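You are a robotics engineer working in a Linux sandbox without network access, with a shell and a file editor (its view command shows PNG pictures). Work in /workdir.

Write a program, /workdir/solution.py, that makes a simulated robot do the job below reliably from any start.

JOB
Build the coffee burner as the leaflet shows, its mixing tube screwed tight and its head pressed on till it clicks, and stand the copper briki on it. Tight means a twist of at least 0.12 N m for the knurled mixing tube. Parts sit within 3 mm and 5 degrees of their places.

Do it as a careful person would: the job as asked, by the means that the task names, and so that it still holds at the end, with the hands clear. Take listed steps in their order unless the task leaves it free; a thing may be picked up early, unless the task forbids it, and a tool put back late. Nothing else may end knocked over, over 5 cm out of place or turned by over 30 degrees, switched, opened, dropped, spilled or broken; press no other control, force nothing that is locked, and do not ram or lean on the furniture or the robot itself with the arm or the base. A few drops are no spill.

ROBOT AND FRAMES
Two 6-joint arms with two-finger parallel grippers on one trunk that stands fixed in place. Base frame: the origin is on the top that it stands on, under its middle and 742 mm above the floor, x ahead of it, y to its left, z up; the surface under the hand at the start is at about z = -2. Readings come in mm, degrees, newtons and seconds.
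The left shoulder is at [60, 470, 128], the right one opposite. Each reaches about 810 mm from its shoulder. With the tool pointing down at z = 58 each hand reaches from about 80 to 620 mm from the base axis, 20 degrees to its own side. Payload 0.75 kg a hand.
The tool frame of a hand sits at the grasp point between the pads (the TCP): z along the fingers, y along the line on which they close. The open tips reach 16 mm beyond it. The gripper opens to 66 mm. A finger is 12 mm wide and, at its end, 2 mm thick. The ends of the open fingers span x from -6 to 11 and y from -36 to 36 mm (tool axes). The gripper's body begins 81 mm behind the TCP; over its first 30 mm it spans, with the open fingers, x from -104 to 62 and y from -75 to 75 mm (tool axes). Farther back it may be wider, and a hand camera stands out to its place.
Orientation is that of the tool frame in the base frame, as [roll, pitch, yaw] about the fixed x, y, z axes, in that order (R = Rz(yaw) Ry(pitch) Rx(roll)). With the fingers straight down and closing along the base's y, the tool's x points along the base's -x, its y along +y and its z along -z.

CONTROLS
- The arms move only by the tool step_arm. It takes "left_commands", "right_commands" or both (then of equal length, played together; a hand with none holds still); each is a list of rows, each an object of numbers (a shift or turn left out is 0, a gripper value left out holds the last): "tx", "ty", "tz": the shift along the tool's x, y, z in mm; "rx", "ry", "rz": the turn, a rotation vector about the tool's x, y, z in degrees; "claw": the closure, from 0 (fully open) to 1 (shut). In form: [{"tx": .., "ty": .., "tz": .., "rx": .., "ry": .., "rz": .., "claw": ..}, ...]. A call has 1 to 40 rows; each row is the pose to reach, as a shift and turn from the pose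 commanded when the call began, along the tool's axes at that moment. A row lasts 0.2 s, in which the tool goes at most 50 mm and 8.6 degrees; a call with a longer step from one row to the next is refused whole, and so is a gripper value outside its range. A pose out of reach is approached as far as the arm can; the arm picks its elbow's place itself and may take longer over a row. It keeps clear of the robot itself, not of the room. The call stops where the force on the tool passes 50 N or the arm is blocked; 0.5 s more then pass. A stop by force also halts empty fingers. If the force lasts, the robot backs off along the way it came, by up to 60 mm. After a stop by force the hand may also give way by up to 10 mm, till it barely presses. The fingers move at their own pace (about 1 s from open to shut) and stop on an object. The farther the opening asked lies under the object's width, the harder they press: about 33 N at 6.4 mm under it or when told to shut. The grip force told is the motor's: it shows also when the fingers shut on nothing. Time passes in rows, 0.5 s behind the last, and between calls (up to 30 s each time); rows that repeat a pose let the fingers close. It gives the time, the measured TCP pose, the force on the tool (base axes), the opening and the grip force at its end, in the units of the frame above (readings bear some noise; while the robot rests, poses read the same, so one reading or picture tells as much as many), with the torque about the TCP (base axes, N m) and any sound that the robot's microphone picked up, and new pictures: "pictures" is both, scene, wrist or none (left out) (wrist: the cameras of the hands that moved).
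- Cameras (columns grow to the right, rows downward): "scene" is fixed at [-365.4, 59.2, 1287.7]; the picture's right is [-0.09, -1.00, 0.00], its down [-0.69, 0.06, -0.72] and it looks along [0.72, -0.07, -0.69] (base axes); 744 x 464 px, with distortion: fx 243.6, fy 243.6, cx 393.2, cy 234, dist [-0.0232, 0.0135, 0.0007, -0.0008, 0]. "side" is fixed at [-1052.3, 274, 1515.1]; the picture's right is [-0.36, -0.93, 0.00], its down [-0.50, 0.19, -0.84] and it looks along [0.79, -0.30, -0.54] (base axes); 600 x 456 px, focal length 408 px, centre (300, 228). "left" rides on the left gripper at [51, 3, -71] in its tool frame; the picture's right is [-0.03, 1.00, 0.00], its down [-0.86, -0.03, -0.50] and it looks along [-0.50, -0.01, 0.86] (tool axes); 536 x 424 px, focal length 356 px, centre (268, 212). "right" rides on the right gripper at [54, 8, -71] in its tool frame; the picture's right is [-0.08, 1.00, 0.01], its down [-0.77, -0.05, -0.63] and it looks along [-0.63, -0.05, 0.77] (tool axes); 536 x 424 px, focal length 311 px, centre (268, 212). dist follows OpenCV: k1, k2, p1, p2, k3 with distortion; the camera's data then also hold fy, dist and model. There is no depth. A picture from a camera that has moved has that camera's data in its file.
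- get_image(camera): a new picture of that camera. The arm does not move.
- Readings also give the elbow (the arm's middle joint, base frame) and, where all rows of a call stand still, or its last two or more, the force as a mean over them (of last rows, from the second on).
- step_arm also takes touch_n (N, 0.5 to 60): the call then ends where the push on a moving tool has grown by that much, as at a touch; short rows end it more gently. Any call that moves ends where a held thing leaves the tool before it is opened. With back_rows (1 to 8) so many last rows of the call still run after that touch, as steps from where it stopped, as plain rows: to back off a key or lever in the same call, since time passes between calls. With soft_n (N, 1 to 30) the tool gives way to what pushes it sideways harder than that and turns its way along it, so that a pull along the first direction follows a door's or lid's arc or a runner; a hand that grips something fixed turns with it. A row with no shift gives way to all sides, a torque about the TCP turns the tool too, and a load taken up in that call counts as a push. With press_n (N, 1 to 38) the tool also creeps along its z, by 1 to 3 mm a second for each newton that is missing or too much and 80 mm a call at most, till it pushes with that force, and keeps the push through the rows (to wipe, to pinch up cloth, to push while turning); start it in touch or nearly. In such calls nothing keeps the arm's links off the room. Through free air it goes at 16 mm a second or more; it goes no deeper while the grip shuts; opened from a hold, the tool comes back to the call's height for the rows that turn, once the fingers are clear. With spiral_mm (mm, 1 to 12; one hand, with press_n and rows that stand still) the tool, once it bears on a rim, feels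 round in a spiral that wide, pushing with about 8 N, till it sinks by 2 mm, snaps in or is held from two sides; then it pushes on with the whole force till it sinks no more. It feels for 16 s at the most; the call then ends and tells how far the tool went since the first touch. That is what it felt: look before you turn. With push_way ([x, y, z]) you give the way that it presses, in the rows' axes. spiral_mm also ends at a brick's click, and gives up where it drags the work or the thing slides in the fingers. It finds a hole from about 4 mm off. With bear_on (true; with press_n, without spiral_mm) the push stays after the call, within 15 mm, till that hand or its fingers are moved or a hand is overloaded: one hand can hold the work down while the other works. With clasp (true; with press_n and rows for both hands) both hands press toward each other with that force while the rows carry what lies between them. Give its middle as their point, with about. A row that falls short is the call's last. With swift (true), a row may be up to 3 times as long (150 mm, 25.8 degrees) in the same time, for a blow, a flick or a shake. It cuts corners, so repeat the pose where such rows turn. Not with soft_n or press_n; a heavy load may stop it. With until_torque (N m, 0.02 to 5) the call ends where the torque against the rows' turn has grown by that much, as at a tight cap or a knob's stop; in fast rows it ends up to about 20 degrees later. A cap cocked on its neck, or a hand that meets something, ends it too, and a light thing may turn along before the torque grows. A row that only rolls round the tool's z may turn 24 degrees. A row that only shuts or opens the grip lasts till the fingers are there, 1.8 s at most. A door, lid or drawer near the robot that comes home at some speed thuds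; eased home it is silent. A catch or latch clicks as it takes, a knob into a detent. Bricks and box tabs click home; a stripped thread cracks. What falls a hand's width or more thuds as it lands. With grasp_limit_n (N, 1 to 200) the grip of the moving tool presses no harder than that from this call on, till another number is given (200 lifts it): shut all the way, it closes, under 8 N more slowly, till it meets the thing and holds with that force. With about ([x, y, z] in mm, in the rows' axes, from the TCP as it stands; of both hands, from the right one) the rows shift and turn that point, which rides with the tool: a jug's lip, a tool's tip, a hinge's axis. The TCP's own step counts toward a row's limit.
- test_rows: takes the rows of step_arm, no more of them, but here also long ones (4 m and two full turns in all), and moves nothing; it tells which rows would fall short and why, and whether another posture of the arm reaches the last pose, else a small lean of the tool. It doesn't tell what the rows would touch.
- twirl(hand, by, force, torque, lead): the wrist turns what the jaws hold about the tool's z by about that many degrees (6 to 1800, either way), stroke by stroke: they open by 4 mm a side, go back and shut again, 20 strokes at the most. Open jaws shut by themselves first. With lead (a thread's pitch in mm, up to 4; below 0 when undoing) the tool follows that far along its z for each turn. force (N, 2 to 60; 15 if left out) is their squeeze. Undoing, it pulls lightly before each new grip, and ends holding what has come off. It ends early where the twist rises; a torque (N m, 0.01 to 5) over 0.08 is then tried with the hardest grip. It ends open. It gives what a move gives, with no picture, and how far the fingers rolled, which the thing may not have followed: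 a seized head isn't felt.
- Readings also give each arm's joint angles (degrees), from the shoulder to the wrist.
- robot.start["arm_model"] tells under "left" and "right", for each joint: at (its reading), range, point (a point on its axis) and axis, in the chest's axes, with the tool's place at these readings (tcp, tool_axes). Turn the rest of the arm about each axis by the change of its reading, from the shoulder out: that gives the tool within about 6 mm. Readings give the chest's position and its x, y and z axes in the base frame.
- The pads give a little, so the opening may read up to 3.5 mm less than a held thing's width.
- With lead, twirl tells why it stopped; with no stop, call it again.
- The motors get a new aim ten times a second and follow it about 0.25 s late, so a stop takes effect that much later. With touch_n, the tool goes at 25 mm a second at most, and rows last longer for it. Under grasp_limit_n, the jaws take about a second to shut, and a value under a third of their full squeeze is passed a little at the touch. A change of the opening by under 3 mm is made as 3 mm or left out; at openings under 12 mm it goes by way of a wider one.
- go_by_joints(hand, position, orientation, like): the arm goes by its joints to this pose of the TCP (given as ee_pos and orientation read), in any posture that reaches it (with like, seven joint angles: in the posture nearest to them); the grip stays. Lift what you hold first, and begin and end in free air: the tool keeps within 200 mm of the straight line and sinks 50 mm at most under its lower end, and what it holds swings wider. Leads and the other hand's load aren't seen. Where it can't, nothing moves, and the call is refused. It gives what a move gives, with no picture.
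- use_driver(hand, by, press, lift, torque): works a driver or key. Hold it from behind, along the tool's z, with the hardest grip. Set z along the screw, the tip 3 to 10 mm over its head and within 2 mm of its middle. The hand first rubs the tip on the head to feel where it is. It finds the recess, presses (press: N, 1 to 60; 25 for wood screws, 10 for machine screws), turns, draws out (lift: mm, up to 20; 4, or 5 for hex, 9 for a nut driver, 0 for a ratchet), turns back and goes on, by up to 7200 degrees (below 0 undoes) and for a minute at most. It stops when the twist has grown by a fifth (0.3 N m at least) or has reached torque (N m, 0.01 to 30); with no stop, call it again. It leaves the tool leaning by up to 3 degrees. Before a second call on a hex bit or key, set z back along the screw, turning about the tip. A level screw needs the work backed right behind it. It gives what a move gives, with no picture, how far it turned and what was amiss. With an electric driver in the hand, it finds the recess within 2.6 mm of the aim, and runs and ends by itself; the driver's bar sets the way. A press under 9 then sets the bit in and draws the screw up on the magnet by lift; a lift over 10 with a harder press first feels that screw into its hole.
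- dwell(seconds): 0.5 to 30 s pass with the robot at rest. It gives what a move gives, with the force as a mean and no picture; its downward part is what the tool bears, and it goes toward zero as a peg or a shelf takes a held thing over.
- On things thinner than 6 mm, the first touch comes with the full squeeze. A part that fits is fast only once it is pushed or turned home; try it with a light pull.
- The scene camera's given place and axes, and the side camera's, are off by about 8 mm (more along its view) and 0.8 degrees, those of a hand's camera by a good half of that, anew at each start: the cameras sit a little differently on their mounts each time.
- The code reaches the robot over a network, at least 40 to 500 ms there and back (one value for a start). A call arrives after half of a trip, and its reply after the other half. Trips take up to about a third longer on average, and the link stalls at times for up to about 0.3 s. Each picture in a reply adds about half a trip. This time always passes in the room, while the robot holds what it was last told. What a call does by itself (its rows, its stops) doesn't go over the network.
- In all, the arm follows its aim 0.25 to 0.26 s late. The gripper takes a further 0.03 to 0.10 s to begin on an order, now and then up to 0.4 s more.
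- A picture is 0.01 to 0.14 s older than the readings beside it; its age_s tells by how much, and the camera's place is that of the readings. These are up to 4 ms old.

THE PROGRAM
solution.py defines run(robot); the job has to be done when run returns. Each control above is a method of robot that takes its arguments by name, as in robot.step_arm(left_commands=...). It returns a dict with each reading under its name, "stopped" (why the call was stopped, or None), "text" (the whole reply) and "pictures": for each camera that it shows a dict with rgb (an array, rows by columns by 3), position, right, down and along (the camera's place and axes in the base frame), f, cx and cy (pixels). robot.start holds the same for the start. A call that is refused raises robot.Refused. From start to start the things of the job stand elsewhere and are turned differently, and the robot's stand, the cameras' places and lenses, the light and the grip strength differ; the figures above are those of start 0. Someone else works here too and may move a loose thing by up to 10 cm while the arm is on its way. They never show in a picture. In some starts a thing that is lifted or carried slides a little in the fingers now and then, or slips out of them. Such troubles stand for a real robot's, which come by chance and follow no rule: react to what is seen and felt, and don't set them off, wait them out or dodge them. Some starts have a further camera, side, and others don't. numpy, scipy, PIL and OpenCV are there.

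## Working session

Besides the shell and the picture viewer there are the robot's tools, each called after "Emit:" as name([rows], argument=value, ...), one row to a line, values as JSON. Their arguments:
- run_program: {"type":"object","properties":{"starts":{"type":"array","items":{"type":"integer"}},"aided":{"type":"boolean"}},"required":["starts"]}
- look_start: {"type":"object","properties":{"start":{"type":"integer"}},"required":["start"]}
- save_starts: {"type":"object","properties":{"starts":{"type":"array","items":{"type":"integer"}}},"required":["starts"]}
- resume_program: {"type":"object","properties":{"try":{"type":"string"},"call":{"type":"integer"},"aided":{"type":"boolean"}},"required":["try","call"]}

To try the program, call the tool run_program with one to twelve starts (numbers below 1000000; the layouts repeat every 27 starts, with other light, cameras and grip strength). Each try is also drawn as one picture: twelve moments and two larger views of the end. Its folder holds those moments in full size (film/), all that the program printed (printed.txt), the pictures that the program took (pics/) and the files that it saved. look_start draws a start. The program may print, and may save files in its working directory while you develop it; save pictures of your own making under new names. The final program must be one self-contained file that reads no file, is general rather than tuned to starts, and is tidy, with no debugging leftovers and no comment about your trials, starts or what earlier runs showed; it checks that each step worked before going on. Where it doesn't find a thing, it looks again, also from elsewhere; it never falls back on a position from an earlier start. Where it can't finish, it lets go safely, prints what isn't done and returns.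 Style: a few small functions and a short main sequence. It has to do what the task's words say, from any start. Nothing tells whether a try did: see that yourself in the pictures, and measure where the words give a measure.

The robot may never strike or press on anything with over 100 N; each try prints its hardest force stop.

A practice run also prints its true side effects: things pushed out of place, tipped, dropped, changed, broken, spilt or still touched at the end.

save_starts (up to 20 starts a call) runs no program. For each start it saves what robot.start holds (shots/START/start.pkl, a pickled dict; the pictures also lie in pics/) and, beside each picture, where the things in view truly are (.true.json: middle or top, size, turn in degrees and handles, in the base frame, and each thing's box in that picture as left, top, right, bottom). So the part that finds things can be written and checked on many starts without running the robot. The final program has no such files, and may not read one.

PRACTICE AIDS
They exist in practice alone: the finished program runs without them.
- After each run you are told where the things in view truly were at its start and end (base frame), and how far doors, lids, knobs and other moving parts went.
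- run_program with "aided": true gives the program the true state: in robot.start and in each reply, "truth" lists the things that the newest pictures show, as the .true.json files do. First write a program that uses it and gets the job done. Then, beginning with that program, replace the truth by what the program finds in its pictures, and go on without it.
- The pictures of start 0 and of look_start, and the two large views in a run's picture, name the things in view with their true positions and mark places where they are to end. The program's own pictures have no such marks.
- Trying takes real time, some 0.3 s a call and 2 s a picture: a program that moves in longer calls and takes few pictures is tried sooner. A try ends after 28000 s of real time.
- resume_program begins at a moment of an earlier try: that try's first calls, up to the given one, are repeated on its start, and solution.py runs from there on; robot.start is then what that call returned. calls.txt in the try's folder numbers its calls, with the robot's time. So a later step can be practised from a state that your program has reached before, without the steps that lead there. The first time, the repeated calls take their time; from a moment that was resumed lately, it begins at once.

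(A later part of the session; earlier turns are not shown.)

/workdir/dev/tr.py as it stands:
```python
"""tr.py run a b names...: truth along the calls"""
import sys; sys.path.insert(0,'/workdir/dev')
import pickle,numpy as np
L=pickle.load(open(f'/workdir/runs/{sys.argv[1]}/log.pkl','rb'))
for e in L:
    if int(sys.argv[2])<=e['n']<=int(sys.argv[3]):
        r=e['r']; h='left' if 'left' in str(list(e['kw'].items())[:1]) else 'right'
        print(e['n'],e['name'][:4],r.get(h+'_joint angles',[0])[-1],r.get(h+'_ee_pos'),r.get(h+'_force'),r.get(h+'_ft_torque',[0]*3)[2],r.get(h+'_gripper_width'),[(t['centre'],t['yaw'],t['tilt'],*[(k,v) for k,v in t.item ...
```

```bash
cd /workdir; cat src/d_arm.py src/e_bench.py
```

```text
# ---------------------------------------------------------------- moving an arm

FRICTION = np.radians([0.27, 0.14, 0.14, 0.1, 0.1, 0.3])  # how far an unloaded joint trails its aim
STIFFNESS = np.array([230, 230, 220, 100, 100, 45]) * 1e3  # N mm per radian
SCATTER = np.radians([0.1, 0.15, 0.15, 0.14, 0.14, 0.15])  # how exactly a joint comes to rest


def sag(q):
    """How far the arm's weight draws each joint from its aim."""
    (s1, s2, s3, s4), (_, c2, c3, c4) = [f([q[1] + CRANK, q[1] + q[2], q[3], q[4]]) for f in (np.sin, np.cos)]
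    return np.radians([0, 0.95 * s1 + 0.6 * s2, 0.6 * s2, -0.35 * s2 * s3 * s4, 0.35 * (c2 * s4 + s2 * c3 * c4), 0])


def friction(q):
    return FRICTION + 0.48 * np.abs(sag(q))


class Arm:
    """One arm. `joints` and `aim` are in the robot's own reckoning; `q` and `pose` are corrected by `offset`."""

    def __init__(self, robot, hand):
        self.robot, self.hand = robot, hand
        self.offset = np.zeros(6)
        self.held = self.hold = None
        self.gap = self.grip = OPEN  # the last opening asked for, and that at which the fingers last met something
        self.clicked = False
        self.table_tone = None  # the table's colour to its camera
        self.read(robot.start)
        self.aim, self.aim_known = self.joints, False
        camera = robot.start['pictures'][hand]
        axes = Rotation.from_matrix(np.array([camera['right'], camera['down'], camera['along']]).T)
        self.eye = inv(self.pose) @ frame(camera['position'], axes.as_rotvec())

    @property
    def q(self):
        return self.joints + self.offset

    @property
    def pose(self):
        return forward(self.hand, self.q)

    def read(self, reply):
        self.joints, self.opening = read_joints(reply, self.hand), reply[self.hand + '_gripper_width']
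        self.clicked |= any(sound in reply.get('heard', '') for sound in ('snap', 'click'))
        if self.held:
            self.held.pose = self.pose @ self.hold
        return reply

    def rows(self, aims, claw=None):
        """One step_arm call through the given joint aims."""
        start, rows = inv(forward(self.hand, self.aim)), []
        for aim in aims:
            step = unframe(start @ forward(self.hand, aim)) * np.repeat([1, 180 / np.pi], 3)
            rows.append(dict(zip(('tx', 'ty', 'tz', 'rx', 'ry', 'rz'), step.tolist())))
            if claw is not None:
                rows[-1]['claw'] = float(np.clip(claw, 0, 1))
        reply = self.read(self.robot.step_arm(**{self.hand + '_commands': rows}))
        self.aim = aims[-1]
        stopped = reply['stopped'] or 'short by' in reply['text'] and 'out of reach'
        if stopped:
            self.aim, self.aim_known = self.joints - sag(self.q), False
        if self.held and ('left the tool' in reply['text'] or self.opening < self.grip / 2):
            thing, self.held.lost, self.held = self.held, True, None
            raise Trouble(f'the {thing.kind} slipped out of the fingers')
        if stopped:
            raise Trouble(f'the {self.hand} arm fell short ({stopped})')
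        return reply

    def regain_aim(self):
        """Rows count from the commanded pose. In free air, this sets that pose anew."""
        aim = self.joints - sag(self.q) - (0, 0.02, 0, 0, 0, 0)
        T = forward(self.hand, aim)
        angles = Rotation.from_matrix(T[:3, :3]).as_euler('xyz', degrees=True)
        self.read(self.robot.go_by_joints(hand=self.hand, position=T[:3, 3].tolist(), orientation=angles.tolist()))
        self.aim, self.aim_known = aim, True

    def move(self, *path, trim=0):
        """Goes through the joint positions of `path`, allowing for sag and friction."""
        aims = [q - self.offset - sag(q) + trim + friction(q) * (1000 * (q - before)).clip(-1, 1)
                for before, q in zip((self.q, *path), path)]
        steps = []
        for a, b in zip([self.aim] + aims, aims):
            poses = [forward(self.hand, q) for q in np.linspace(a, b, 9)]
            hops = np.array([unframe(inv(p) @ n) for p, n in zip(poses, poses[1:])]) * 8
            count = int(max(norm(hops[:, :3], axis=1).max() / 30, norm(hops[:, 3:], axis=1).max() / 0.13)) + 1
            steps += list(np.linspace(a, b, count + 1)[1:])
        while len(steps) > 20:
            self.rows(steps[:20])
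            steps = steps[20:]
        self.rows(steps + steps[-1:])

    def slide(self, goal):
        """Goes straight to a tool pose."""
        step = unframe(inv(self.pose) @ goal)
        shares = np.linspace(0, 1, 2 + int(norm(step[:3]) / 6))[1:]
        self.move(*[inverse(self.hand, self.pose @ frame(s * step[:3], s * step[3:])) for s in shares])

    def settle(self, goal, tip, across, height=1.5):
        """Nudges as few joints as it can till the point `tip` (tool frame) is within these bounds of its goal."""
        want, trim = inverse(self.hand, goal), 0
        J = jacobian(self.hand, want, apply(goal, tip)) / np.array([[across, across, height, 0.025, 0.025, 0.02]]).T
        for _ in range(16):
            miss = J @ (want - self.q)
            if np.abs(miss).max() < 1:
                return True
            steps = [np.linalg.pinv(J * use) @ miss * use for use in product((0, 1), repeat=6) if any(use)]
            step = min(steps, key=lambda s: norm(miss - J @ s) ** 2 + norm(J * SCATTER * (s != 0)) ** 2 / 3)
            self.move(self.q + step, trim=trim)
            lag, play = self.joints - self.aim - sag(self.q) + trim, friction(self.q) + SCATTER
            trim = (trim - lag + lag.clip(-play, play)).clip(-0.021, 0.021)
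        return False

    def sink(self, depth):
        """Lowers the hand by the shoulder alone, so that the other joints stay where they have settled."""
        lever = norm((self.pose[:3, 3] - shoulder(self.hand))[:2])
        aim = self.joints - sag(self.q) + (0, depth / lever + friction(self.q)[1], 0, 0, 0, 0)
        return self.rows([*np.linspace(self.aim, aim, 4)[1:], aim])

    def wiggle(self, tip, middle, radius):
        """Circles the point `tip` round `middle` by the wrist."""
        turn = np.linalg.pinv(jacobian(self.hand, self.q, tip)[:2] * (0, 0, 0, 1, 1, 0))
        aim = np.r_[self.aim[:3], (self.joints - sag(self.q))[3:]] + turn @ (middle - tip)[:2]
        return self.rows([aim + radius * turn @ (np.cos(a), np.sin(a)) for a in 1.4 * np.arange(9)] + [aim] * 2)

    def press(self, force):
        """Bears down on what the hand touches with so many newtons; 0 takes all load off."""
        aim = self.joints - sag(self.q) - force * jacobian(self.hand, self.q, self.pose[:3, 3])[2] / STIFFNESS
        return self.rows([*np.linspace(self.aim, aim, 4)[1:], aim])

    def roll(self, angle):
        """Turns the last joint alone. Gives the torque on it."""
        aim = self.aim + (0, 0, 0, 0, 0, angle)
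        reply = self.rows([*np.linspace(self.aim, aim, 2 + int(abs(angle) / 0.14))[1:], aim])
        return reply[self.hand + '_ft_torque'][2]

    def set_opening(self, opening):
        self.gap = opening or self.gap
        return self.rows([self.aim] * 3, claw=1 - opening / OPEN)

    def picture(self):
        pic = Picture(self, self.robot.get_image(camera=self.hand)['pictures'][self.hand])
        pic.mask_fingers()
        return pic


# ---------------------------------------------------------------- the bench and what is on it

FAR_EDGE = 530  # the hands stay short of whatever stands behind the table


class Thing:
    def __init__(self, kind, shape, pose=None):
        self.kind, self.shape, self.pose = kind, shape, pose
        self.seat = None  # its pose in the body's frame, once it is on the burner
        self.slot = None  # its place in the rack, till it is set down elsewhere
        self.taken_from = None  # its pose when it was last picked up
        self.lost = False
        self.misses = []  # the hands and grasp poses that have failed on it


def strain(q):
    """How awkward a posture is; infinite beyond the joints' ranges."""
    room = np.minimum(q - LOWEST, HIGHEST - q)
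    if room.min() < 0:
        return np.inf
    return (np.exp(-5 * room) + 8 * np.exp(-room * (40, 40, 15, 40, 40, 30))).sum() + 0.2 * abs(q[3]) + 0.05 * abs(q[5])


def unlike(a, b):
    return norm((a - b) * (1, 2, 2, 1, 1, 0.6))


class Bench:
    """The two arms, and where the things are as far as is known."""

    def __init__(self, robot):
        self.arms = [Arm(robot, hand) for hand in SIDE]
        self.size, self.table, self.shapes = 1.0, -5.0, make_shapes(1.0)
        kinds = ['body', 'briki', 'cap', 'head', 'rack', 'tube'] + ['rest'] * 4
        self.kit = [Thing(kind, self.shapes[kind]) for kind in kinds]
        self.body, self.briki, self.cap, self.head, self.rack, self.tube, *self.rests = self.kit
        self.leaflet = Thing('leaflet', LEAFLET)
        self.fixtures = [self.leaflet, Thing('mast', MAST, np.eye(4)),
                         *[Thing('pedestal', PEDESTAL, frame(shoulder(hand))) for hand in SIDE]]
        self.rng = np.random.default_rng(0)
        self.overview = []  # pictures of the table that are yet to be searched

    @property
    def clicked(self):
        return any(arm.clicked for arm in self.arms)

    def others(self, *things):
        return [t for t in self.kit + self.fixtures if t.pose is not None and t not in things]

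    def gaps(self, points, thing):
        """How far each point is from all things but this one."""
        return np.min([t.shape.gaps(apply(inv(t.pose), points)).min(1) for t in self.others(thing) if not t.lost], 0)

    def set_pose(self, thing, pose):
        thing.pose = pose
        for arm in self.arms:
            if arm.held is thing:
                arm.hold = inv(arm.pose) @ pose
        for part in self.kit:
            if part.seat is not None:
                part.pose = self.body.pose @ part.seat

    def scene(self, arm, camera, *but):
        """The shapes of all things but these, with their poses in the frame of the arm's camera."""
        return [(t.shape, inv(arm.eye) @ arm.hold if t is arm.held else inv(camera) @ t.pose)
                for t in self.others(*but) if not t.lost]

    def match(self, pic, thing, guess, cov):
        """Fits a thing to a picture. Gives its pose, the information on that pose and a score."""
        T, info, score = fit(thing.shape, pic, inv(pic.pose) @ guess, cov, self.scene(pic.arm, pic.pose, thing))
        return pic.pose @ T, info, score

    def clearance(self, arm, q, opening=None, ignore=()):
        """The gap that the arm at joints q, with what it holds, leaves to everything else."""
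        T, upper = forward(arm.hand, q), upper_arm(arm.hand, q)
        balls = hand_balls(arm.opening if opening is None else opening)
        if arm.held and arm.held not in ignore:
            corners = apply(arm.hold, arm.held.shape.corners)
            balls = np.vstack([balls, np.c_[corners, np.zeros(len(corners))][::1 + len(corners) // 40]])
        hand = np.c_[apply(T, balls[:, :3]), balls[:, 3]]
        forearm = np.linspace(np.r_[apply(T, -TOOL * UP), 40], np.r_[apply(upper, UPPER * UP), 35], 8)
        along = apply(inv(upper), hand[:, :3])
        gap = min(40, (norm(along - along.clip(0, UPPER * UP), axis=1) - hand[:, 3]).min() - 55)
        balls = np.vstack([hand, forearm])
        lowest, farthest = (balls[:, 2] - balls[:, 3])[balls[:, 3] > 10].min(), (hand[:, 0] + hand[:, 3]).max()
        gap = min(gap, lowest - self.table, FAR_EDGE - farthest)
        mast_as_reckoned = Thing('mast', MAST, T @ inv(forward(arm.hand, q - arm.offset - sag(q))))
        for thing in self.others(arm.held, *ignore) + [mast_as_reckoned]:
            points = apply(inv(thing.pose), balls[:, :3])
            near = np.maximum(thing.shape.low - points, points - thing.shape.high).max(1) - balls[:, 3] < gap
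            if near.any():
                gap = min(gap, (thing.shape.gaps(points[near]).min(1) - balls[near, 3]).min())
        return gap

    def room(self, arm, q, thing, opening=None):
        """The clearance of an arm that handles this thing. With a pot rest, a finger tip may graze the cap."""
        return self.clearance(arm, q, opening, [thing, self.cap] if thing.kind == 'rest' else [thing])

    def route(self, arm, goal):
        """Joint positions that lead to the goal through free air, grown from both ends; or None."""
        ends = [(forward(arm.hand, q), self.clearance(arm, q) - 2) for q in (arm.q, goal)]

        def free(a, b, margin):
            for q in self.rng.permutation(np.linspace(a, b, 3 + int(norm((b - a) * (35, 35, 30, 15, 15, 10))))):
                T = forward(arm.hand, q)
                if T[2, 3] < min(110, *[end[2, 3] - 3 + 0.2 * apart(T, end) for end, _ in ends]) \
                        or self.clearance(arm, q) < min(margin, *[gap + 0.2 * apart(T, end) for end, gap in ends]):
                    return False
            return True

        if free(arm.q, goal, 25):
            return [goal]
        trees = [[arm.q]], [[goal]]
        for n, margin in enumerate(np.linspace(25, 8, 240)):
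            tree, other = trees[n % 2], trees[1 - n % 2]
            branch = tree[self.rng.integers(len(tree))]
            T = forward(arm.hand, branch[-1])
            shift = self.rng.normal((0, 0, 55), 25) + (shoulder(arm.hand) - T[:3, 3]) * self.rng.uniform(0, 0.15)
            q = inverse(arm.hand, frame(shift) @ T).clip(LOWEST, HIGHEST)
            if free(branch[-1], q, margin):
                tree.append(branch + [q])
                for rest in other[:1] + other[1:][-3:]:
                    if free(q, rest[-1], margin):
                        path = tree[-1] + rest[::-1]
                        return path[-2::-1] if n % 2 else path[1:]
        return None

    def travel(self, arm, goal):
        """Takes an arm to these joints, after the other one has made room."""
        for other in self.arms:
            if other is not arm and abs(other.q[0]) > 0.2:
                self.park(other)
        self.drive(arm, goal)

    def park(self, arm):
        self.drive(arm, overhead(arm.hand, 0, 170, 320))

    def drive(self, arm, goal):
        if not arm.aim_known:
            arm.regain_aim()
        path = self.route(arm, goal)
        if path is None:
            raise Trouble(f'the {arm.hand} arm has no free way')
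        arm.move(*path)

    def viewpoints(self, arm, point, distances, stray=0.0):
        """Random free postures that show a point clear of the fingers. Some keep the hand turned as it is."""
        found = []
        for n in range(2000):
            tilt, spin = frame(turn=self.rng.normal(0, (0.35, 0.35, 0))), rot('z', self.rng.uniform(0, 2 * np.pi))
            T = tilt @ spin @ rot('y', np.pi + 0.2) if n % 6 else arm.pose
            T[:3, 3] = point
            centre = arm.eye[:3, 3] + self.rng.uniform(*distances) * self.rng.normal((-0.34, 0, 0.94), (0, stray, 0))
            q = inverse(arm.hand, T @ frame(-centre))
            if len(found) < 50 and strain(q) < 1.2 and self.clearance(arm, q) > 32:
                found.append(q)
        return found


# ---------------------------------------------------------------- calibration

def calibrate_eye(arm, pics):
    """Finds the camera's place on the hand from the outline of the open fingers."""
    fits = []
    for pic in pics:
        pic.free[:] = 1
        fits.append(fit(OPEN_FINGERS, pic, inv(arm.eye), np.diag([5, 4, 5, 0.006, 0.006, 0.006]) ** 2))
    best = sorted(fits, key=lambda f: -f[2])[:3]
    arm.eye = inv(frame(*np.split(np.median([unframe(arm.eye @ f[0]) for f in best], 0), 2))) @ arm.eye
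    for pic in pics:
        pic.mask_fingers()


def body_views(bench, arm):
    """Pictures of the body from postures that differ as much as can be, each with the body's pose in it."""
    postures = bench.viewpoints(arm, apply(bench.body.pose, 85 * UP), (165, 250))
    views, taken, guess = [], [arm.q], bench.body.pose
    while postures and len(views) < 4 and len(taken) < 7:
        postures.sort(key=lambda q: min(unlike(q, t) for t in taken))
        taken.append(postures.pop())
        bench.travel(arm, taken[-1])
        pic = arm.picture()
        pose, _, _ = bench.match(pic, bench.body, guess, spread(guess, (22, 22, 12, 0.06, 0.06, 0.08), guess @ up(95)))
        pose, info, score = bench.match(pic, bench.body, pose, spread(pose, (4, 4, 6, 0.04, 0.04, 0.08), pose @ up(95)))
        if score > 0.52:
            views.append((pic, inv(pic.pose) @ pose, info))
    return views


def solve_offsets(bench, views):
    """The joint offsets, camera twists, kit size and body pose that explain the views, and each view's misfit."""
    start = bench.body.pose
    sigmas = np.r_[([0.02, 0.015, 0.02, 0.06, 0.04, 0.04] + [0.003] * 3) * 2, 50, 50, 4, 0.2, 0.05]
    floor = spread(np.eye(4), (0.25, 0.25, 0.25, 0.0015, 0.0015, 0.0015), up(95))
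    weights = [inv(np.linalg.cholesky(inv(info) + floor)) for _, _, info in views]

    def body(x):
        return frame(x[18:21]) @ start @ rot('z', x[21])

    def misfits(x):
        rows = []
        for (pic, T, _), weight in zip(views, weights):
            own = x[9 * bench.arms.index(pic.arm):]
            camera = forward(pic.arm.hand, pic.joints + own[:6]) @ frame(turn=own[6:9]) @ pic.arm.eye
            rows.append(weight @ unframe(inv(camera @ frame(T[:3, 3] * x[22]) @ T) @ body(x)))
        return np.array(rows)

    x = least_squares(lambda x: np.r_[misfits(x).ravel(), x / sigmas], np.zeros(23), x_scale=sigmas, method='lm').x
    return x[:18].reshape(2, 9), 1 + x[22], body(x), norm(misfits(x), axis=1)


def calibrate(bench):
    """Brings both arms and the kit's size into one frame, with the body as the target. Gives its pictures."""
    views = [view for arm in bench.arms[::-1] * 2 for view in body_views(bench, arm)]
    while all(sum(view[0].arm is arm for view in views) >= 6 for arm in bench.arms):
        offsets, size, pose, misfit = solve_offsets(bench, views)
        print('cal', np.degrees(offsets).round(1).tolist(), round(size, 3), pose[:3, 3].round(1), misfit.round(1))  # DEBUG
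        if misfit.max() < 7:
            for arm, x in zip(bench.arms, offsets):
                arm.offset, arm.eye = x[:6], frame(turn=x[6:]) @ arm.eye
            bench.size, bench.table, bench.body.pose, bench.shapes = size, pose[2, 3], pose, make_shapes(size)
            for thing in bench.kit:
                thing.shape = bench.shapes[thing.kind]
            return [view[0] for view in views]
        views.pop(misfit.argmax())
    raise Trouble('the views of the body do not agree')
```

```bash
cd /workdir; cat src/h_skill.py src/i_main.py
```

```text
# ---------------------------------------------------------------- handling the parts

ENTRY = dict(tube=6.5, head=3, cap=7.5, rest=22, briki=0)  # how deep each part drops into its seat
TIGHT = 0.12  # N m


def overhang(thing, tool, opening):
    """How far open fingers must draw back before they can rise without catching under an arm or a handle."""
    balls = np.vstack([hand_balls(opening) + np.r_[height * tool[2, :3], 0] for height in range(0, 45, 3)])
    for back in (0, *range(9, 30, 3)):
        points = apply(inv(thing.pose) @ tool @ up(-0.7 * back), balls[:, :3])
        if (thing.shape.gaps(points).min(1) > balls[:, 3]).all():
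            return back
    return 0


def descend(bench, arm, tool, across, back=0):
    clear = tool @ up(-back)
    bench.travel(arm, inverse(arm.hand, up(40) @ clear))
    for goal, bounds in ((up(18) @ clear, (2, 4)), (up(4) @ clear, (across, 1.7)), (tool, (across, 1))):
        arm.slide(goal)
        arm.settle(goal, 10 * UP, *bounds)
    print('   #%d down' % arm.robot.n, unframe(inv(tool) @ arm.pose) * np.repeat([1, 57.3], 3))  # DEBUG


def land(arm, tool):
    """Sinks in small steps toward a tool pose till something bears the hand. Gives its height over that pose."""
    before, height = np.inf, arm.pose[2, 3] - tool[2, 3]
    while height < before - 0.6:
        if height < -8:
            raise Trouble(f'there is nothing under the {arm.hand} hand')
        arm.sink(np.clip(height + 1, 2, 6))
        before, height = height, arm.pose[2, 3] - tool[2, 3]
        print('      #%d land' % arm.robot.n, round(height, 1), (arm.held.pose - tool @ arm.hold)[:2, 3] if arm.held else '')  # DEBUG
    return height


def grip(arm, thing, width):
    arm.set_opening(0)
    arm.grip = arm.opening
    print('   #%d grip' % arm.robot.n, arm.opening, round(arm.opening - width, 1))  # DEBUG
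    if not max(1, width - 8) < arm.opening < width + 3:
        raise Trouble(f'the fingers did not close on the {thing.kind}')


def release(arm, back=0):
    """Takes the load off, opens as wide as before the grip and rises."""
    arm.press(0)
    arm.held = None
    arm.set_opening(arm.gap)
    if back:
        arm.slide(arm.pose @ up(-back))
    arm.slide(up(40) @ arm.pose)


def look_down(bench, arm, thing, tool):
    """Takes the hand over a tool pose at a thing, and looks at the thing from there."""
    bench.travel(arm, inverse(arm.hand, up(45) @ tool))
    tilt = 0.008 if np.abs(thing.pose[2, :3]).max() > 0.998 else 0.03
    return look(bench, arm.picture(), thing, (5, 5, 2, tilt, tilt, 0.1))


def pick(bench, arm, thing, grasp):
    """Grips a thing, unless a last look shows that this grasp no longer suits. Tells whether it did."""
    planned, thing.seat = thing.pose, None
    arm.set_opening(grasp.gap)
    pic = look_down(bench, arm, thing, planned @ grasp.pose)
    if thing is bench.tube:
        look_for_neck(bench, pic)
    tool, flat = thing.pose @ grasp.pose, tip_height(thing, planned, planned @ grasp.pose, grasp.gap) < 1.7
    q = inverse(arm.hand, up(4 * flat) @ tool)
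    if apart(thing.pose, planned) > 8 or strain(q) == np.inf or bench.room(arm, q, thing) < 0:
        return False
    descend(bench, arm, up(4 * flat) @ tool, 1.0, overhang(thing, tool, arm.gap))
    if flat:
        land(arm, tool)
        thing.pose = up(tip_height(thing, thing.pose, arm.pose, arm.opening)) @ thing.pose
    grip(arm, thing, grasp.width)
    hold = inv(arm.pose) @ thing.pose
    hold[1, 3] -= (hold @ grasp.pose)[1, 3]
    arm.held, arm.hold, thing.taken_from, thing.slot = thing, hold, thing.pose, None
    return True


def lift(bench, arm, height):
    """Raises the held thing. A pot rest that takes the burner up with it is lowered again and let go."""
    thing, low = arm.held, arm.pose
    at_socket = thing.kind == 'rest' and apart(thing.pose, bench.body.pose @ up(100)) < 70
    arm.slide(up(height) @ low)
    if at_socket and body_raised(bench, arm.picture(), height - 6):
        arm.slide(low)
        release(arm)
        thing.lost = True
        raise Trouble('the pot rest has wedged in its socket')


def hover(bench, arm, pose):
    """Joints that hold a thing at this pose. A pot rest, which would merge with its dark socket, is held aside."""
    for shift in product((25, 0), (28, -28), [0] * (arm.held.kind == 'rest')):
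        q = inverse(arm.hand, pose @ frame(shift) @ inv(arm.hold))
        if strain(q) < 3 and bench.clearance(arm, q) > 8:
            return q
    return inverse(arm.hand, pose @ inv(arm.hold))


def carry(bench, arm, goal, seated):
    """Takes the held thing over its goal, sees how it is held and where the body is, and puts it down if it can."""
    thing, seat = arm.held, inv(bench.body.pose) @ goal
    entry = ENTRY[thing.kind] * bench.size * seated
    for aside in (0, 2.5, -2.5, 5.5, -5.5):
        bench.travel(arm, hover(bench, arm, up(entry + 25) @ goal))
        pic = arm.picture()
        look_in_hand(bench, pic)
        if seated:
            last = look_at_body(bench, pic)
            if last is not pic:
                look_in_hand(bench, last)
            goal = bench.body.pose @ seat
        tool = goal @ inv(arm.hold)
        q = inverse(arm.hand, tool)
        if strain(q) == np.inf or bench.room(arm, q, thing) < BRUSH:
            return
        bench.travel(arm, inverse(arm.hand, up(entry + 25) @ tool))
        if feel_in(arm, frame(aside * np.cross(UP, tool[:3, 1])) @ goal, entry):
            return let_go(bench, arm, goal, seat if seated else None)
        lift(bench, arm, 25)
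    raise Trouble(f'the {thing.kind} does not go into its seat')


def gives_way(arm, force):
    """Tells whether the held thing goes deeper under a push, as it does not while it stands on a rim."""
    height = arm.pose[2, 3]
    arm.press(force)
    sunk = height - arm.pose[2, 3]
    print('      #%d gives' % arm.robot.n, force, round(sunk, 1))  # DEBUG
    arm.press(0)
    return sunk > 1.3 or arm.clicked


def feel_in(arm, goal, entry):
    """Lowers the held thing to a pose, wiggling it into a seat that is `entry` deep. Tells whether it got there."""
    tool = goal @ inv(arm.hold)
    arm.slide(up(entry + 4) @ tool)
    arm.settle(up(entry + 3.5) @ tool, arm.hold[:3, 3], 0.5, 2.2)
    print('   #%d over' % arm.robot.n, arm.held.pose[:3, 3] - goal[:3, 3], np.degrees(unframe(arm.held.pose @ inv(goal))[3:]))  # DEBUG
    for radius in (0, 1.5, 2.5, 2.0):
        if radius:
            arm.wiggle(arm.held.pose[:3, 3], goal[:3, 3], radius)
        print('   sunk', radius)  # DEBUG
        height = land(arm, tool)
        deep = height < max(4, entry / 2 * (radius > 1.5)) or not entry
        if gives_way(arm, 21 + 2 * radius) if arm.held.kind == 'head' else deep:
            return True
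        if height > entry / 2 and norm((arm.held.pose - goal)[:2, 3]) > 3:
            break
    return False


def let_go(bench, arm, pose, seat):
    thing = arm.held
    release(arm, overhang(thing, arm.pose, arm.gap))
    thing.pose = pose
    if seat is not None:
        check_seat(bench, arm, thing, seat)


def check_seat(bench, arm, thing, seat):
    """Looks whether a part that was just let go sits where it belongs."""
    thing.seat = seat
    if bench.clearance(arm, arm.q, OPEN) > 3:
        arm.set_opening(OPEN)
    pic = look_from_above(bench, arm, thing) if thing is bench.briki else look_at_body(bench, arm.picture(), 0.15)
    thing.seat = None
    look(bench, pic, thing, (2, 2, 2, 0.008, 0.008, 0.06) if thing is bench.briki else (2, 2, 2, 0.03, 0.03, 0.03))
    off = unframe(inv(bench.body.pose @ seat) @ thing.pose)
    print('   seat', thing.kind, off * np.repeat([1, 57.3], 3))  # DEBUG
    play = 7 if thing is bench.briki else 3
    if norm(off[:2]) > play or abs(off[2]) > 6 or norm(off[3:5]) > 0.12 or abs(off[5]) > 0.2:
        raise Trouble(f'the {thing.kind} does not sit right')
    thing.seat = inv(bench.body.pose) @ thing.pose if thing is bench.briki else seat


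def set_down(bench, arm):
    """Puts what the hand holds on a free spot of the table, the same way up as it was found."""
    thing = arm.held
    way = resting(thing, frame(turn=unframe(thing.taken_from)[3:]))
    options = [stance(bench, arm, present_grasp(arm), thing, spot @ turn @ way)
               for spot in free_spots(bench, thing) for turn in turns(4)]
    carry(bench, arm, min(options, key=lambda option: option[0])[1], False)


def drag(bench, thing):
    """Sets the shut finger tips down behind or on a thing and slides it into the open."""
    arm, hold, stroke = best_drag(bench, thing)
    mark(bench, f'drag {thing.kind} {arm.hand} {apply(thing.pose @ hold, TIP)} {stroke}')  # DEBUG
    look_down(bench, arm, thing, up(7) @ thing.pose @ hold)
    arm.set_opening(0)
    descend(bench, arm, up(7) @ thing.pose @ hold, 1.5)
    land(arm, thing.pose @ hold)
    arm.slide(frame(stroke - 2 * UP) @ arm.pose)
    arm.slide(up(45) @ arm.pose)


def mount(bench, thing, seat):
    """Brings a part to its seat, a pose in the body's frame."""
    for _ in range(8):
        if thing.seat is not None and apart(thing.seat, seat) < 10:
            return
        move = next_move(bench, thing, seat)
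        mark(bench, f'{thing.kind} cost {move.cost:.1f} {move.arm.hand} lean {np.degrees(np.arccos(-move.grasp.pose[2, 2])):.0f} w {move.grasp.width:.1f} to {move.goal[:3, 3]}')  # DEBUG
        if move.cost == np.inf:
            thing.lost = True
            if move.arm.held:
                set_down(bench, move.arm)
            elif thing.slot is None and thing.seat is None:
                drag(bench, thing)
            raise Trouble(f'no grasp suited the {thing.kind} as it was')
        thing.misses.append((move.arm.hand, move.grasp.pose))
        thing.pose = move.start
        if not move.arm.held and pick(bench, move.arm, thing, move.grasp):
            lift(bench, move.arm, 45)
        if move.arm.held:
            carry(bench, move.arm, move.goal, move.seat is not None)
        thing.misses.pop()
    raise Trouble(f'the {thing.kind} takes too many moves')


def come_over(bench, arm, roll, opening, height, tip):
    """Brings the point `tip` of the upright hand onto the burner's axis."""
    def tool():
        q = inverse(arm.hand, bench.body.pose @ up(height * bench.size) @ rot('y', np.pi))
        return forward(arm.hand, np.r_[q[:5], roll]) @ frame(-np.array(tip))

    arm.set_opening(opening)
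    bench.travel(arm, inverse(arm.hand, up(45) @ tool()))
    look_at_body(bench, arm.picture(), 0.15)
    descend(bench, arm, tool(), 0.7)


def screw_stroke(arm, end, idle, force):
    """Turns the gripped tube, bearing down so that the body stays put. Gives the highest twist that it kept up."""
    floor, twists, heavy = arm.pose[2, 3] - 6, [0.05] * 4, 0
    arm.press(force)
    while arm.q[5] < end and arm.pose[2, 3] > floor and heavy < 14 and np.mean(twists[-4:]) < 0.28:
        level = max(np.mean(twists[-3:]), twists[-1] - 0.025)
        twists.append(arm.roll(0.02 if level > 0.1 else 0.07 if level > 0.045 else 0.17) - idle)
        heavy += level > 0.1
    print('      stroke', force, round(idle, 3), np.mean(twists[4:]).round(3), (100 * np.array(twists[-16:])).round().astype(int), len(twists), heavy, round(arm.pose[2, 3] - floor, 1))  # DEBUG
    return np.convolve(twists, [0.25] * 4).max()


def tighten(bench):
    """Screws the tube down its stud till it takes far more than the asked twist, or clearly more again and again."""
    mount(bench, bench.tube, up(95 * bench.size))
    arm, rolls = upright_hand(bench)
    mark(bench, f'tighten {arm.hand} {len(rolls)}')  # DEBUG
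    force, excess = 15, 0
    for _ in range(6 + 250 // len(rolls)):
        come_over(bench, arm, rolls[0], 36, 116, (0, 0, 0))
        idle = np.mean([arm.roll(0.025) for _ in range(9)][1:])
        grip(arm, bench.tube, 22 * bench.size)
        body, height = bench.body.pose, arm.pose[2, 3]
        twist = screw_stroke(arm, rolls[-1] - 0.17, idle, force)
        fingers_slid = arm.pose[2, 3] < height - 4
        release(arm)
        look_at_body(bench, arm.picture(), 0.2)
        body_turned = abs(unframe(inv(body) @ bench.body.pose)[5]) > 0.07
        force = np.clip(force + (6 if body_turned else -3 if fingers_slid else 0), 9, 27)
        excess = excess + twist - TIGHT if twist > TIGHT else 0
        if excess > 0.15:
            print('      tight ', round(idle, 3), excess)  # DEBUG
            bench.tube.seat = up(91.4 * bench.size)
            return
    raise Trouble('the tube does not come tight')


def press_head(bench):
    """Starts the head on the tube's neck and presses it with the finger tips, ever harder, till it has clicked."""
    if not bench.clicked:
        mount(bench, bench.head, up(127.5 * bench.size))
    arm, rolls = upright_hand(bench)
    mark(bench, f'press {arm.hand} {len(rolls)}')  # DEBUG
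    come_over(bench, arm, np.median(rolls), 16 * bench.size, 143, TIP)
    arm.sink(10)
    for force in (12, 20, 27, 33, 38, 42):
        home = bench.clicked
        arm.press(20 if home else force)
        print('      press', force, arm.robot.last[arm.hand + '_force'], (inv(bench.body.pose) @ arm.pose @ up(15.5))[:3, 3] / bench.size)  # DEBUG
        if home:
            break
    arm.press(0)
    arm.slide(up(45) @ arm.pose)
    if not bench.clicked:
        bench.head.seat = None
        raise Trouble('the head does not click on')
    bench.head.seat = up(124 * bench.size)


def fit_rest(bench):
    mount(bench, *next_rest(bench))


def check_burner(bench):
    """Looks from above for the knob, the cap and the pot rests. A rest that has come off is fitted anew."""
    while any(rest.seat is None for rest in bench.rests):
        fit_rest(bench)
    pic = look_from_above(bench, bench.arms[int(bench.body.pose[1, 3] < 0)], bench.body)
    find_knob(bench, [pic])
    for part in (*bench.rests, bench.cap):
        if not shows(bench, pic, part):
            if part in bench.rests:
                part.seat, part.lost = None, True
            raise Trouble(f'the {part.kind} is no longer on the burner')


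def stand_briki(bench):
    """Stands the briki on the pot rests and shifts it till it is central, its handle beside the knob."""
    briki, seat, misses = bench.briki, up(158.9 * bench.size), []
    for tolerance in np.linspace(1.3, 2.2, 7):
        mount(bench, briki, seat)
        shift = inv(briki.seat) @ seat
        if norm(shift[:2, 3]) < tolerance and abs(unframe(shift)[5]) < 0.05:
            return
        misses.append(shift[:3, 3] * (1, 1, 0))
        lead = np.clip(0.6 * sum(misses[1:]), -3, 3)  # allows for the drift that the earlier shifts have shown
        move = next_move(bench, briki, seat)
        mark(bench, f'briki nudge {move.cost:.1f} {move.arm.hand} {lead}')  # DEBUG
        shallow = move.grasp._replace(pose=up(4) @ move.grasp.pose)  # on the flat of the pads, the rim stays level
        if move.cost < np.inf and pick(bench, move.arm, briki, shallow):
            goal = briki.taken_from @ shift @ frame(lead)
            feel_in(move.arm, goal, 0)
            let_go(bench, move.arm, goal, seat)
    raise Trouble('the briki does not come to stand centrally')


def back_off(bench):
    """After a mishap: lets go of what is not being carried, and lifts the hands clear of what stopped them."""
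    stopped = not all(arm.aim_known for arm in bench.arms)
    for arm in bench.arms:
        arm.aim_known = not stopped  # a stop resets the commanded poses of both arms
        if arm.pose[2, 3] < 250:
            arm.press(0)
            if not arm.held and 1 < arm.opening < arm.gap - 3:
                arm.set_opening(arm.gap)
            ways = [(0, 0, 35), *bench.rng.uniform((-20, -20, 10), (20, 20, 30), (12 * stopped, 3))]
            arm.slide(max([frame(way) @ arm.pose for way in ways],
                          key=lambda T: min(15, bench.clearance(arm, inverse(arm.hand, T))) + T[2, 3] / 5))


# ---------------------------------------------------------------- the job

def persist(bench, step):
    """Does a step. After a mishap it backs off, finds what has gone astray and tries again."""
    for attempt in range(20):
        try:
            if attempt:
                back_off(bench)
                find_lost(bench)
            step(bench)
            return True
        except Exception as trouble:
            print('Mishap:', trouble)
            mishap(bench, attempt)  # DEBUG
    return False


def withdraw(bench):
    """Sets down what is still held and takes both hands clear."""
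    for arm in sorted(bench.arms, key=lambda arm: -abs(arm.q[0])):
        if arm.held:
            set_down(bench, arm)
        bench.park(arm)


def run(robot):
    bench = Bench(robot)
    steps = [('find the body', get_bearings),
             ('find the parts', find_lost),
             ('screw the tube on tight', tighten),
             ('press the head on', press_head),
             ('lay the cap on', lambda b: mount(b, b.cap, up(131.5 * b.size))),
             *[(f'fit pot rest {n}', fit_rest) for n in (1, 2, 3, 4)],
             ('check the burner', check_burner),
             ('stand the briki on', stand_briki)]
    while steps and persist(bench, steps[0][1]):
        steps.pop(0)
    persist(bench, withdraw)
    undone = ', '.join(name for name, _ in steps)
    print(f'Not done: {undone}' if undone else 'The burner is built and the briki is on it.')
```

```bash
cd /workdir; grep -n 'knob\|shows\|look body' runs/063_start343/out.txt | cut -c1-200; sed -n 1,20p runs/063_start343/out.txt | cut -c1-600; tail -15 runs/063_start343/printed.txt | cut -c1-400
```

```text
5:   knob [441, 46, 18, 0]
34:   #145 look body 0.46 [-0.2   0.57  0.12] [ 0.09 -0.01 -0.15] 0.68
40:   #157 look body 0.47 [-1.14 -0.38 -0.16] [ 0.06 -0.   -0.94] 0.76
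44:   #163 look body 0.83 [ 0.45 -1.03  0.41] [-0.05 -0.   -0.03] 1
48:   #214 look body 0.82 [-0.49 -0.02 -0.48] [-0.07 -0.03  0.11] 1
49:   #218 look body 0.83 [0.31 0.17 0.25] [-0.    0.03 -0.1 ] 1
53:   #271 look body 0.82 [-0.11 -0.07 -0.06] [-0.05 -0.03  0.01] 1
54:   #276 look body 0.84 [-0.11  0.07  0.01] [ 0.02  0.05 -0.07] 1
58:   #333 look body 0.81 [-0.06  0.22 -0.11] [ 0.   -0.02  0.04] 1
59:   #338 look body 0.82 [ 0.21 -0.36 -0.03] [-0.01  0.02 -0.05] 1
63:   #382 look body 0.83 [-0.43  1.99  0.22] [ 0.01  0.05 -1.75] 1
70:   #394 look body 0.88 [-0.25 -0.12 -0.25] [-0.11 -0.04  0.05] 1
77:   #405 look body 0.89 [-0.09 -0.65 -0.07] [-0.04 -0.02 -0.01] 1
81:   #408 look body 0.85 [ 0.25  0.24 -0.02] [ 0.04  0.02 -0.02] 1
89:   #430 look body 0.82 [ 0.18 -0.05  0.19] [ 0.01  0.01 -0.02] 1
94:   #444 look body 0.88 [-0.38  0.26 -0.09] [0.06 0.03 0.01] 1
102:   #459 look body 0.72 [-0.37  1.    0.4 ] [-0.    0.06  0.02] 1
110:   #474 look body 0.84 [-0.36 -1.15 -0.46] [-0.06 -0.02 -0.6 ] 1
118:   #488 look body 0.77 [1.67 1.02 0.85] [ 0.13 -0.07  0.16] 1
131:   #505 look body 0.78 [ 0.19 -0.33 -0.8 ] [ 0.03 -0.07 -0.08] 1
144:   #519 look body 0.77 [-0.08  0.07  0.  ] [ 0.02 -0.04  0.05] 1
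153:   #532 look body 0.9 [-0.25 -0.64 -0.08] [ 0.01 -0.04 -0.18] 1
161:   #545 look body 0.72 [ 0.27 -0.96  0.14] [-0.09 -0.13 -0.04] 1
171:   #562 look body 0.85 [-0.57 -0.29 -0.39] [-0.01 -0.04  0.08] 1
179:   #580 look body 0.78 [0.95 0.33 0.79] [-0.03  0.03 -0.03] 0.89
187:   #592 look body 0.74 [-0.19 -0.35 -0.26] [-0.02  0.04 -0.06] 0.9
190:   #596 look body 0.86 [-0.96  0.4  -0.37] [-0.    0.05  0.04] 1
191:   knob [75, 3, 0, 0]
192:   shows rest 0.71 1
193:   shows rest 0.71 1
194:   shows rest 0.68 1
195:   shows rest 0.67 1
196:   shows cap 0.99 0.7
202:   #612 look body 0.8 [-0.16  2.57  1.62] [0.05 0.08 0.38] 1
208:   #625 look body 0.84 [-0.54 -1.58 -0.47] [-0.03  0.01 -0.3 ] 1
219:   #649 look body 0.93 [ 0.39 -0.75 -0.31] [ 0.01  0.03 -0.26] 1
      tint 72.3
   search body 0.61 [187.07  50.22  -5.  ] [0. 0. 1.]
      tint 43.9
cal [[-1.9, 0.4, -0.2, 3.1, -1.5, -1.5, 0.2, 0.1, -0.0], [0.5, -0.0, -0.3, -0.7, 0.9, -2.4, -0.3, 0.1, -0.0]] 1.006 [202.7  38.  -10.1] [3.3 1.9 2.6 1.2 2.  1.3 2.7 1.3 2.  1.5 3.8 3.5 1.7 1.1 1.9 1.8]
   knob [441, 46, 18, 0]
      tint 50.1
      tint 40.5
   search briki 0.83 [ 104.32 -319.88  -10.09] [0. 0. 1.]
      tint 72.8
   search cap 0.97 [ 32.28 102.06 -10.09] [0. 0. 1.]
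      tint 100.7
   search head 0.78 [155.16 273.45 -10.09] [0. 0. 1.]
      tint 44.3
   search rack 0.72 [  50.01 -111.75  -10.09] [0. 0. 1.]
      tint 40.4
   search tube 0.67 [ 227.23 -148.42    0.97] [-1.  0.  0.]
   truth {'burner body': ([207.0, 38.0, 47.0], 109.0, 0), 'flame cap': ([35.0, 98.0, -3.0], 148.0, 0), 'pot rest': ([110.0, -105.0, 30.0], -96.0, 0), 'copper briki': ([145.0, -317.0, 35.0], 9.0, 0), 'knurled mixing tube': ([230.0, -129.0, 2.0], 100.0, 90), 'burner head': ([154.0, 271.0, -1.0], 43.0, 0), 'cappuccino cup': ([371.0, 543.0, 27.0], -70.0, 0), 'leaflet': ([395.0, 93.0, 133.0], -82.0, 0), 'pot rest rack': ([54.0, -114.0, 2.0], -96.0, 0)}
== #95 tube cost 7.3 right lean 90 w 22.1 to [ 181.52 -142.35    0.97]
   #100 look tube 0.79 [ 3.93 -0.15  1.11] [-0.24 -0.03  0.29] 1
   neck 0.79 0.41
The burner is built and the briki is on it.
calls 651 cpu 85
```

View /workdir/runs/063_start343/film.png

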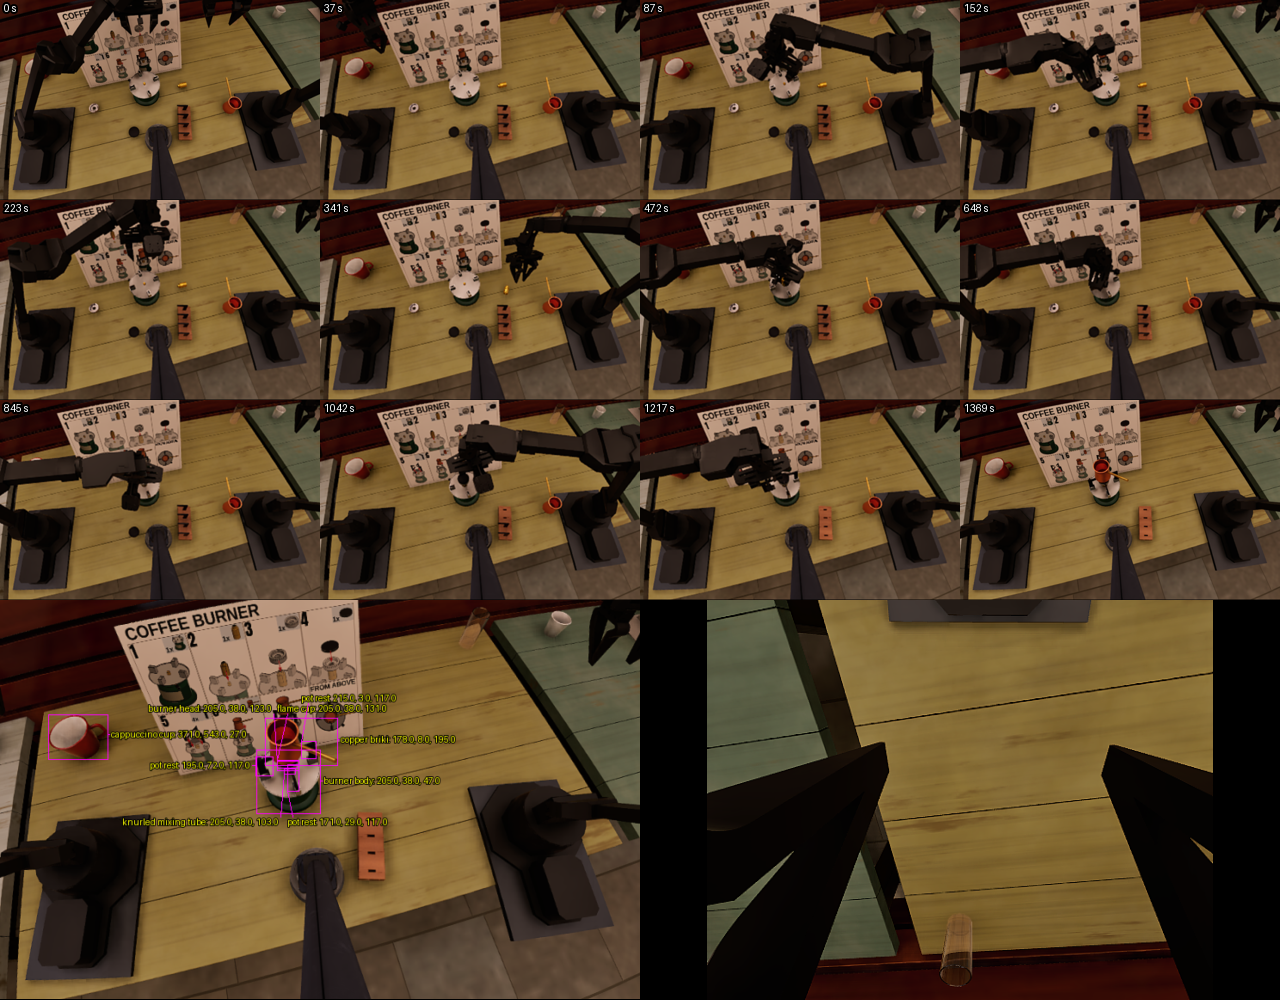

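```bash
cd /workdir; python dev/ms.py 063_343:601,610,612,625,631,649 ; python dev/tr.py 063_343 596 651 "copper briki" | cut -c1-160; sed -n '596,652p' runs/063_start343/calls.txt | cut -c1-160
```

```text
596 1249.7 s get_image
597 1252.0 s step_arm
598 1257.2 s step_arm
599 1259.6 s step_arm
600 1263.3 s step_arm
601 1263.9 s get_image
602 1265.7 s step_arm
603 1267.7 s step_arm
604 1269.5 s step_arm
605 1270.9 s step_arm
606 1272.9 s step_arm
607 1275.9 s step_arm
608 1281.0 s step_arm
609 1283.6 s step_arm
610 1284.1 s get_image
611 1288.3 s step_arm
612 1288.9 s get_image
613 1292.3 s step_arm
614 1294.3 s step_arm
615 1295.8 s step_arm
616 1297.2 s step_arm
617 1299.0 s step_arm
618 1300.9 s step_arm
619 1302.7 s step_arm
620 1304.7 s step_arm
621 1307.4 s step_arm
622 1309.1 s step_arm
623 1309.6 s get_image
624 1312.1 s step_arm
625 1312.6 s get_image
626 1315.0 s step_arm
627 1320.1 s step_arm
628 1321.8 s step_arm
629 1326.8 s step_arm
630 1328.2 s step_arm
631 1328.8 s get_image
632 1330.5 s step_arm
633 1332.7 s step_arm
634 1334.5 s step_arm
635 1336.1 s step_arm
636 1338.1 s step_arm
637 1339.5 s step_arm
638 1341.0 s step_arm
639 1342.4 s step_arm
640 1344.2 s step_arm
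641 1346.1 s step_arm
642 1347.9 s step_arm
643 1349.9 s step_arm
644 1352.5 s step_arm
645 1354.1 s step_arm
646 1354.6 s get_image
647 1360.3 s step_arm
648 1361.9 s step_arm
649 1362.4 s get_image
650 1367.8 s step_arm
651 1369.1 s step_armTraceback (most recent call last):
  File "/workdir/dev/tr.py", line 4, in <module>
    L=pickle.load(open(f'/workdir/runs/{sys.argv[1]}/log.pkl','rb'))
                  ~~~~^^^^^^^^^^^^^^^^^^^^^^^^^^^^^^^^^^^^^^^^^^^^^
FileNotFoundError: [Errno 2] No such file or directory: '/workdir/runs/063_343/log.pkl'
```

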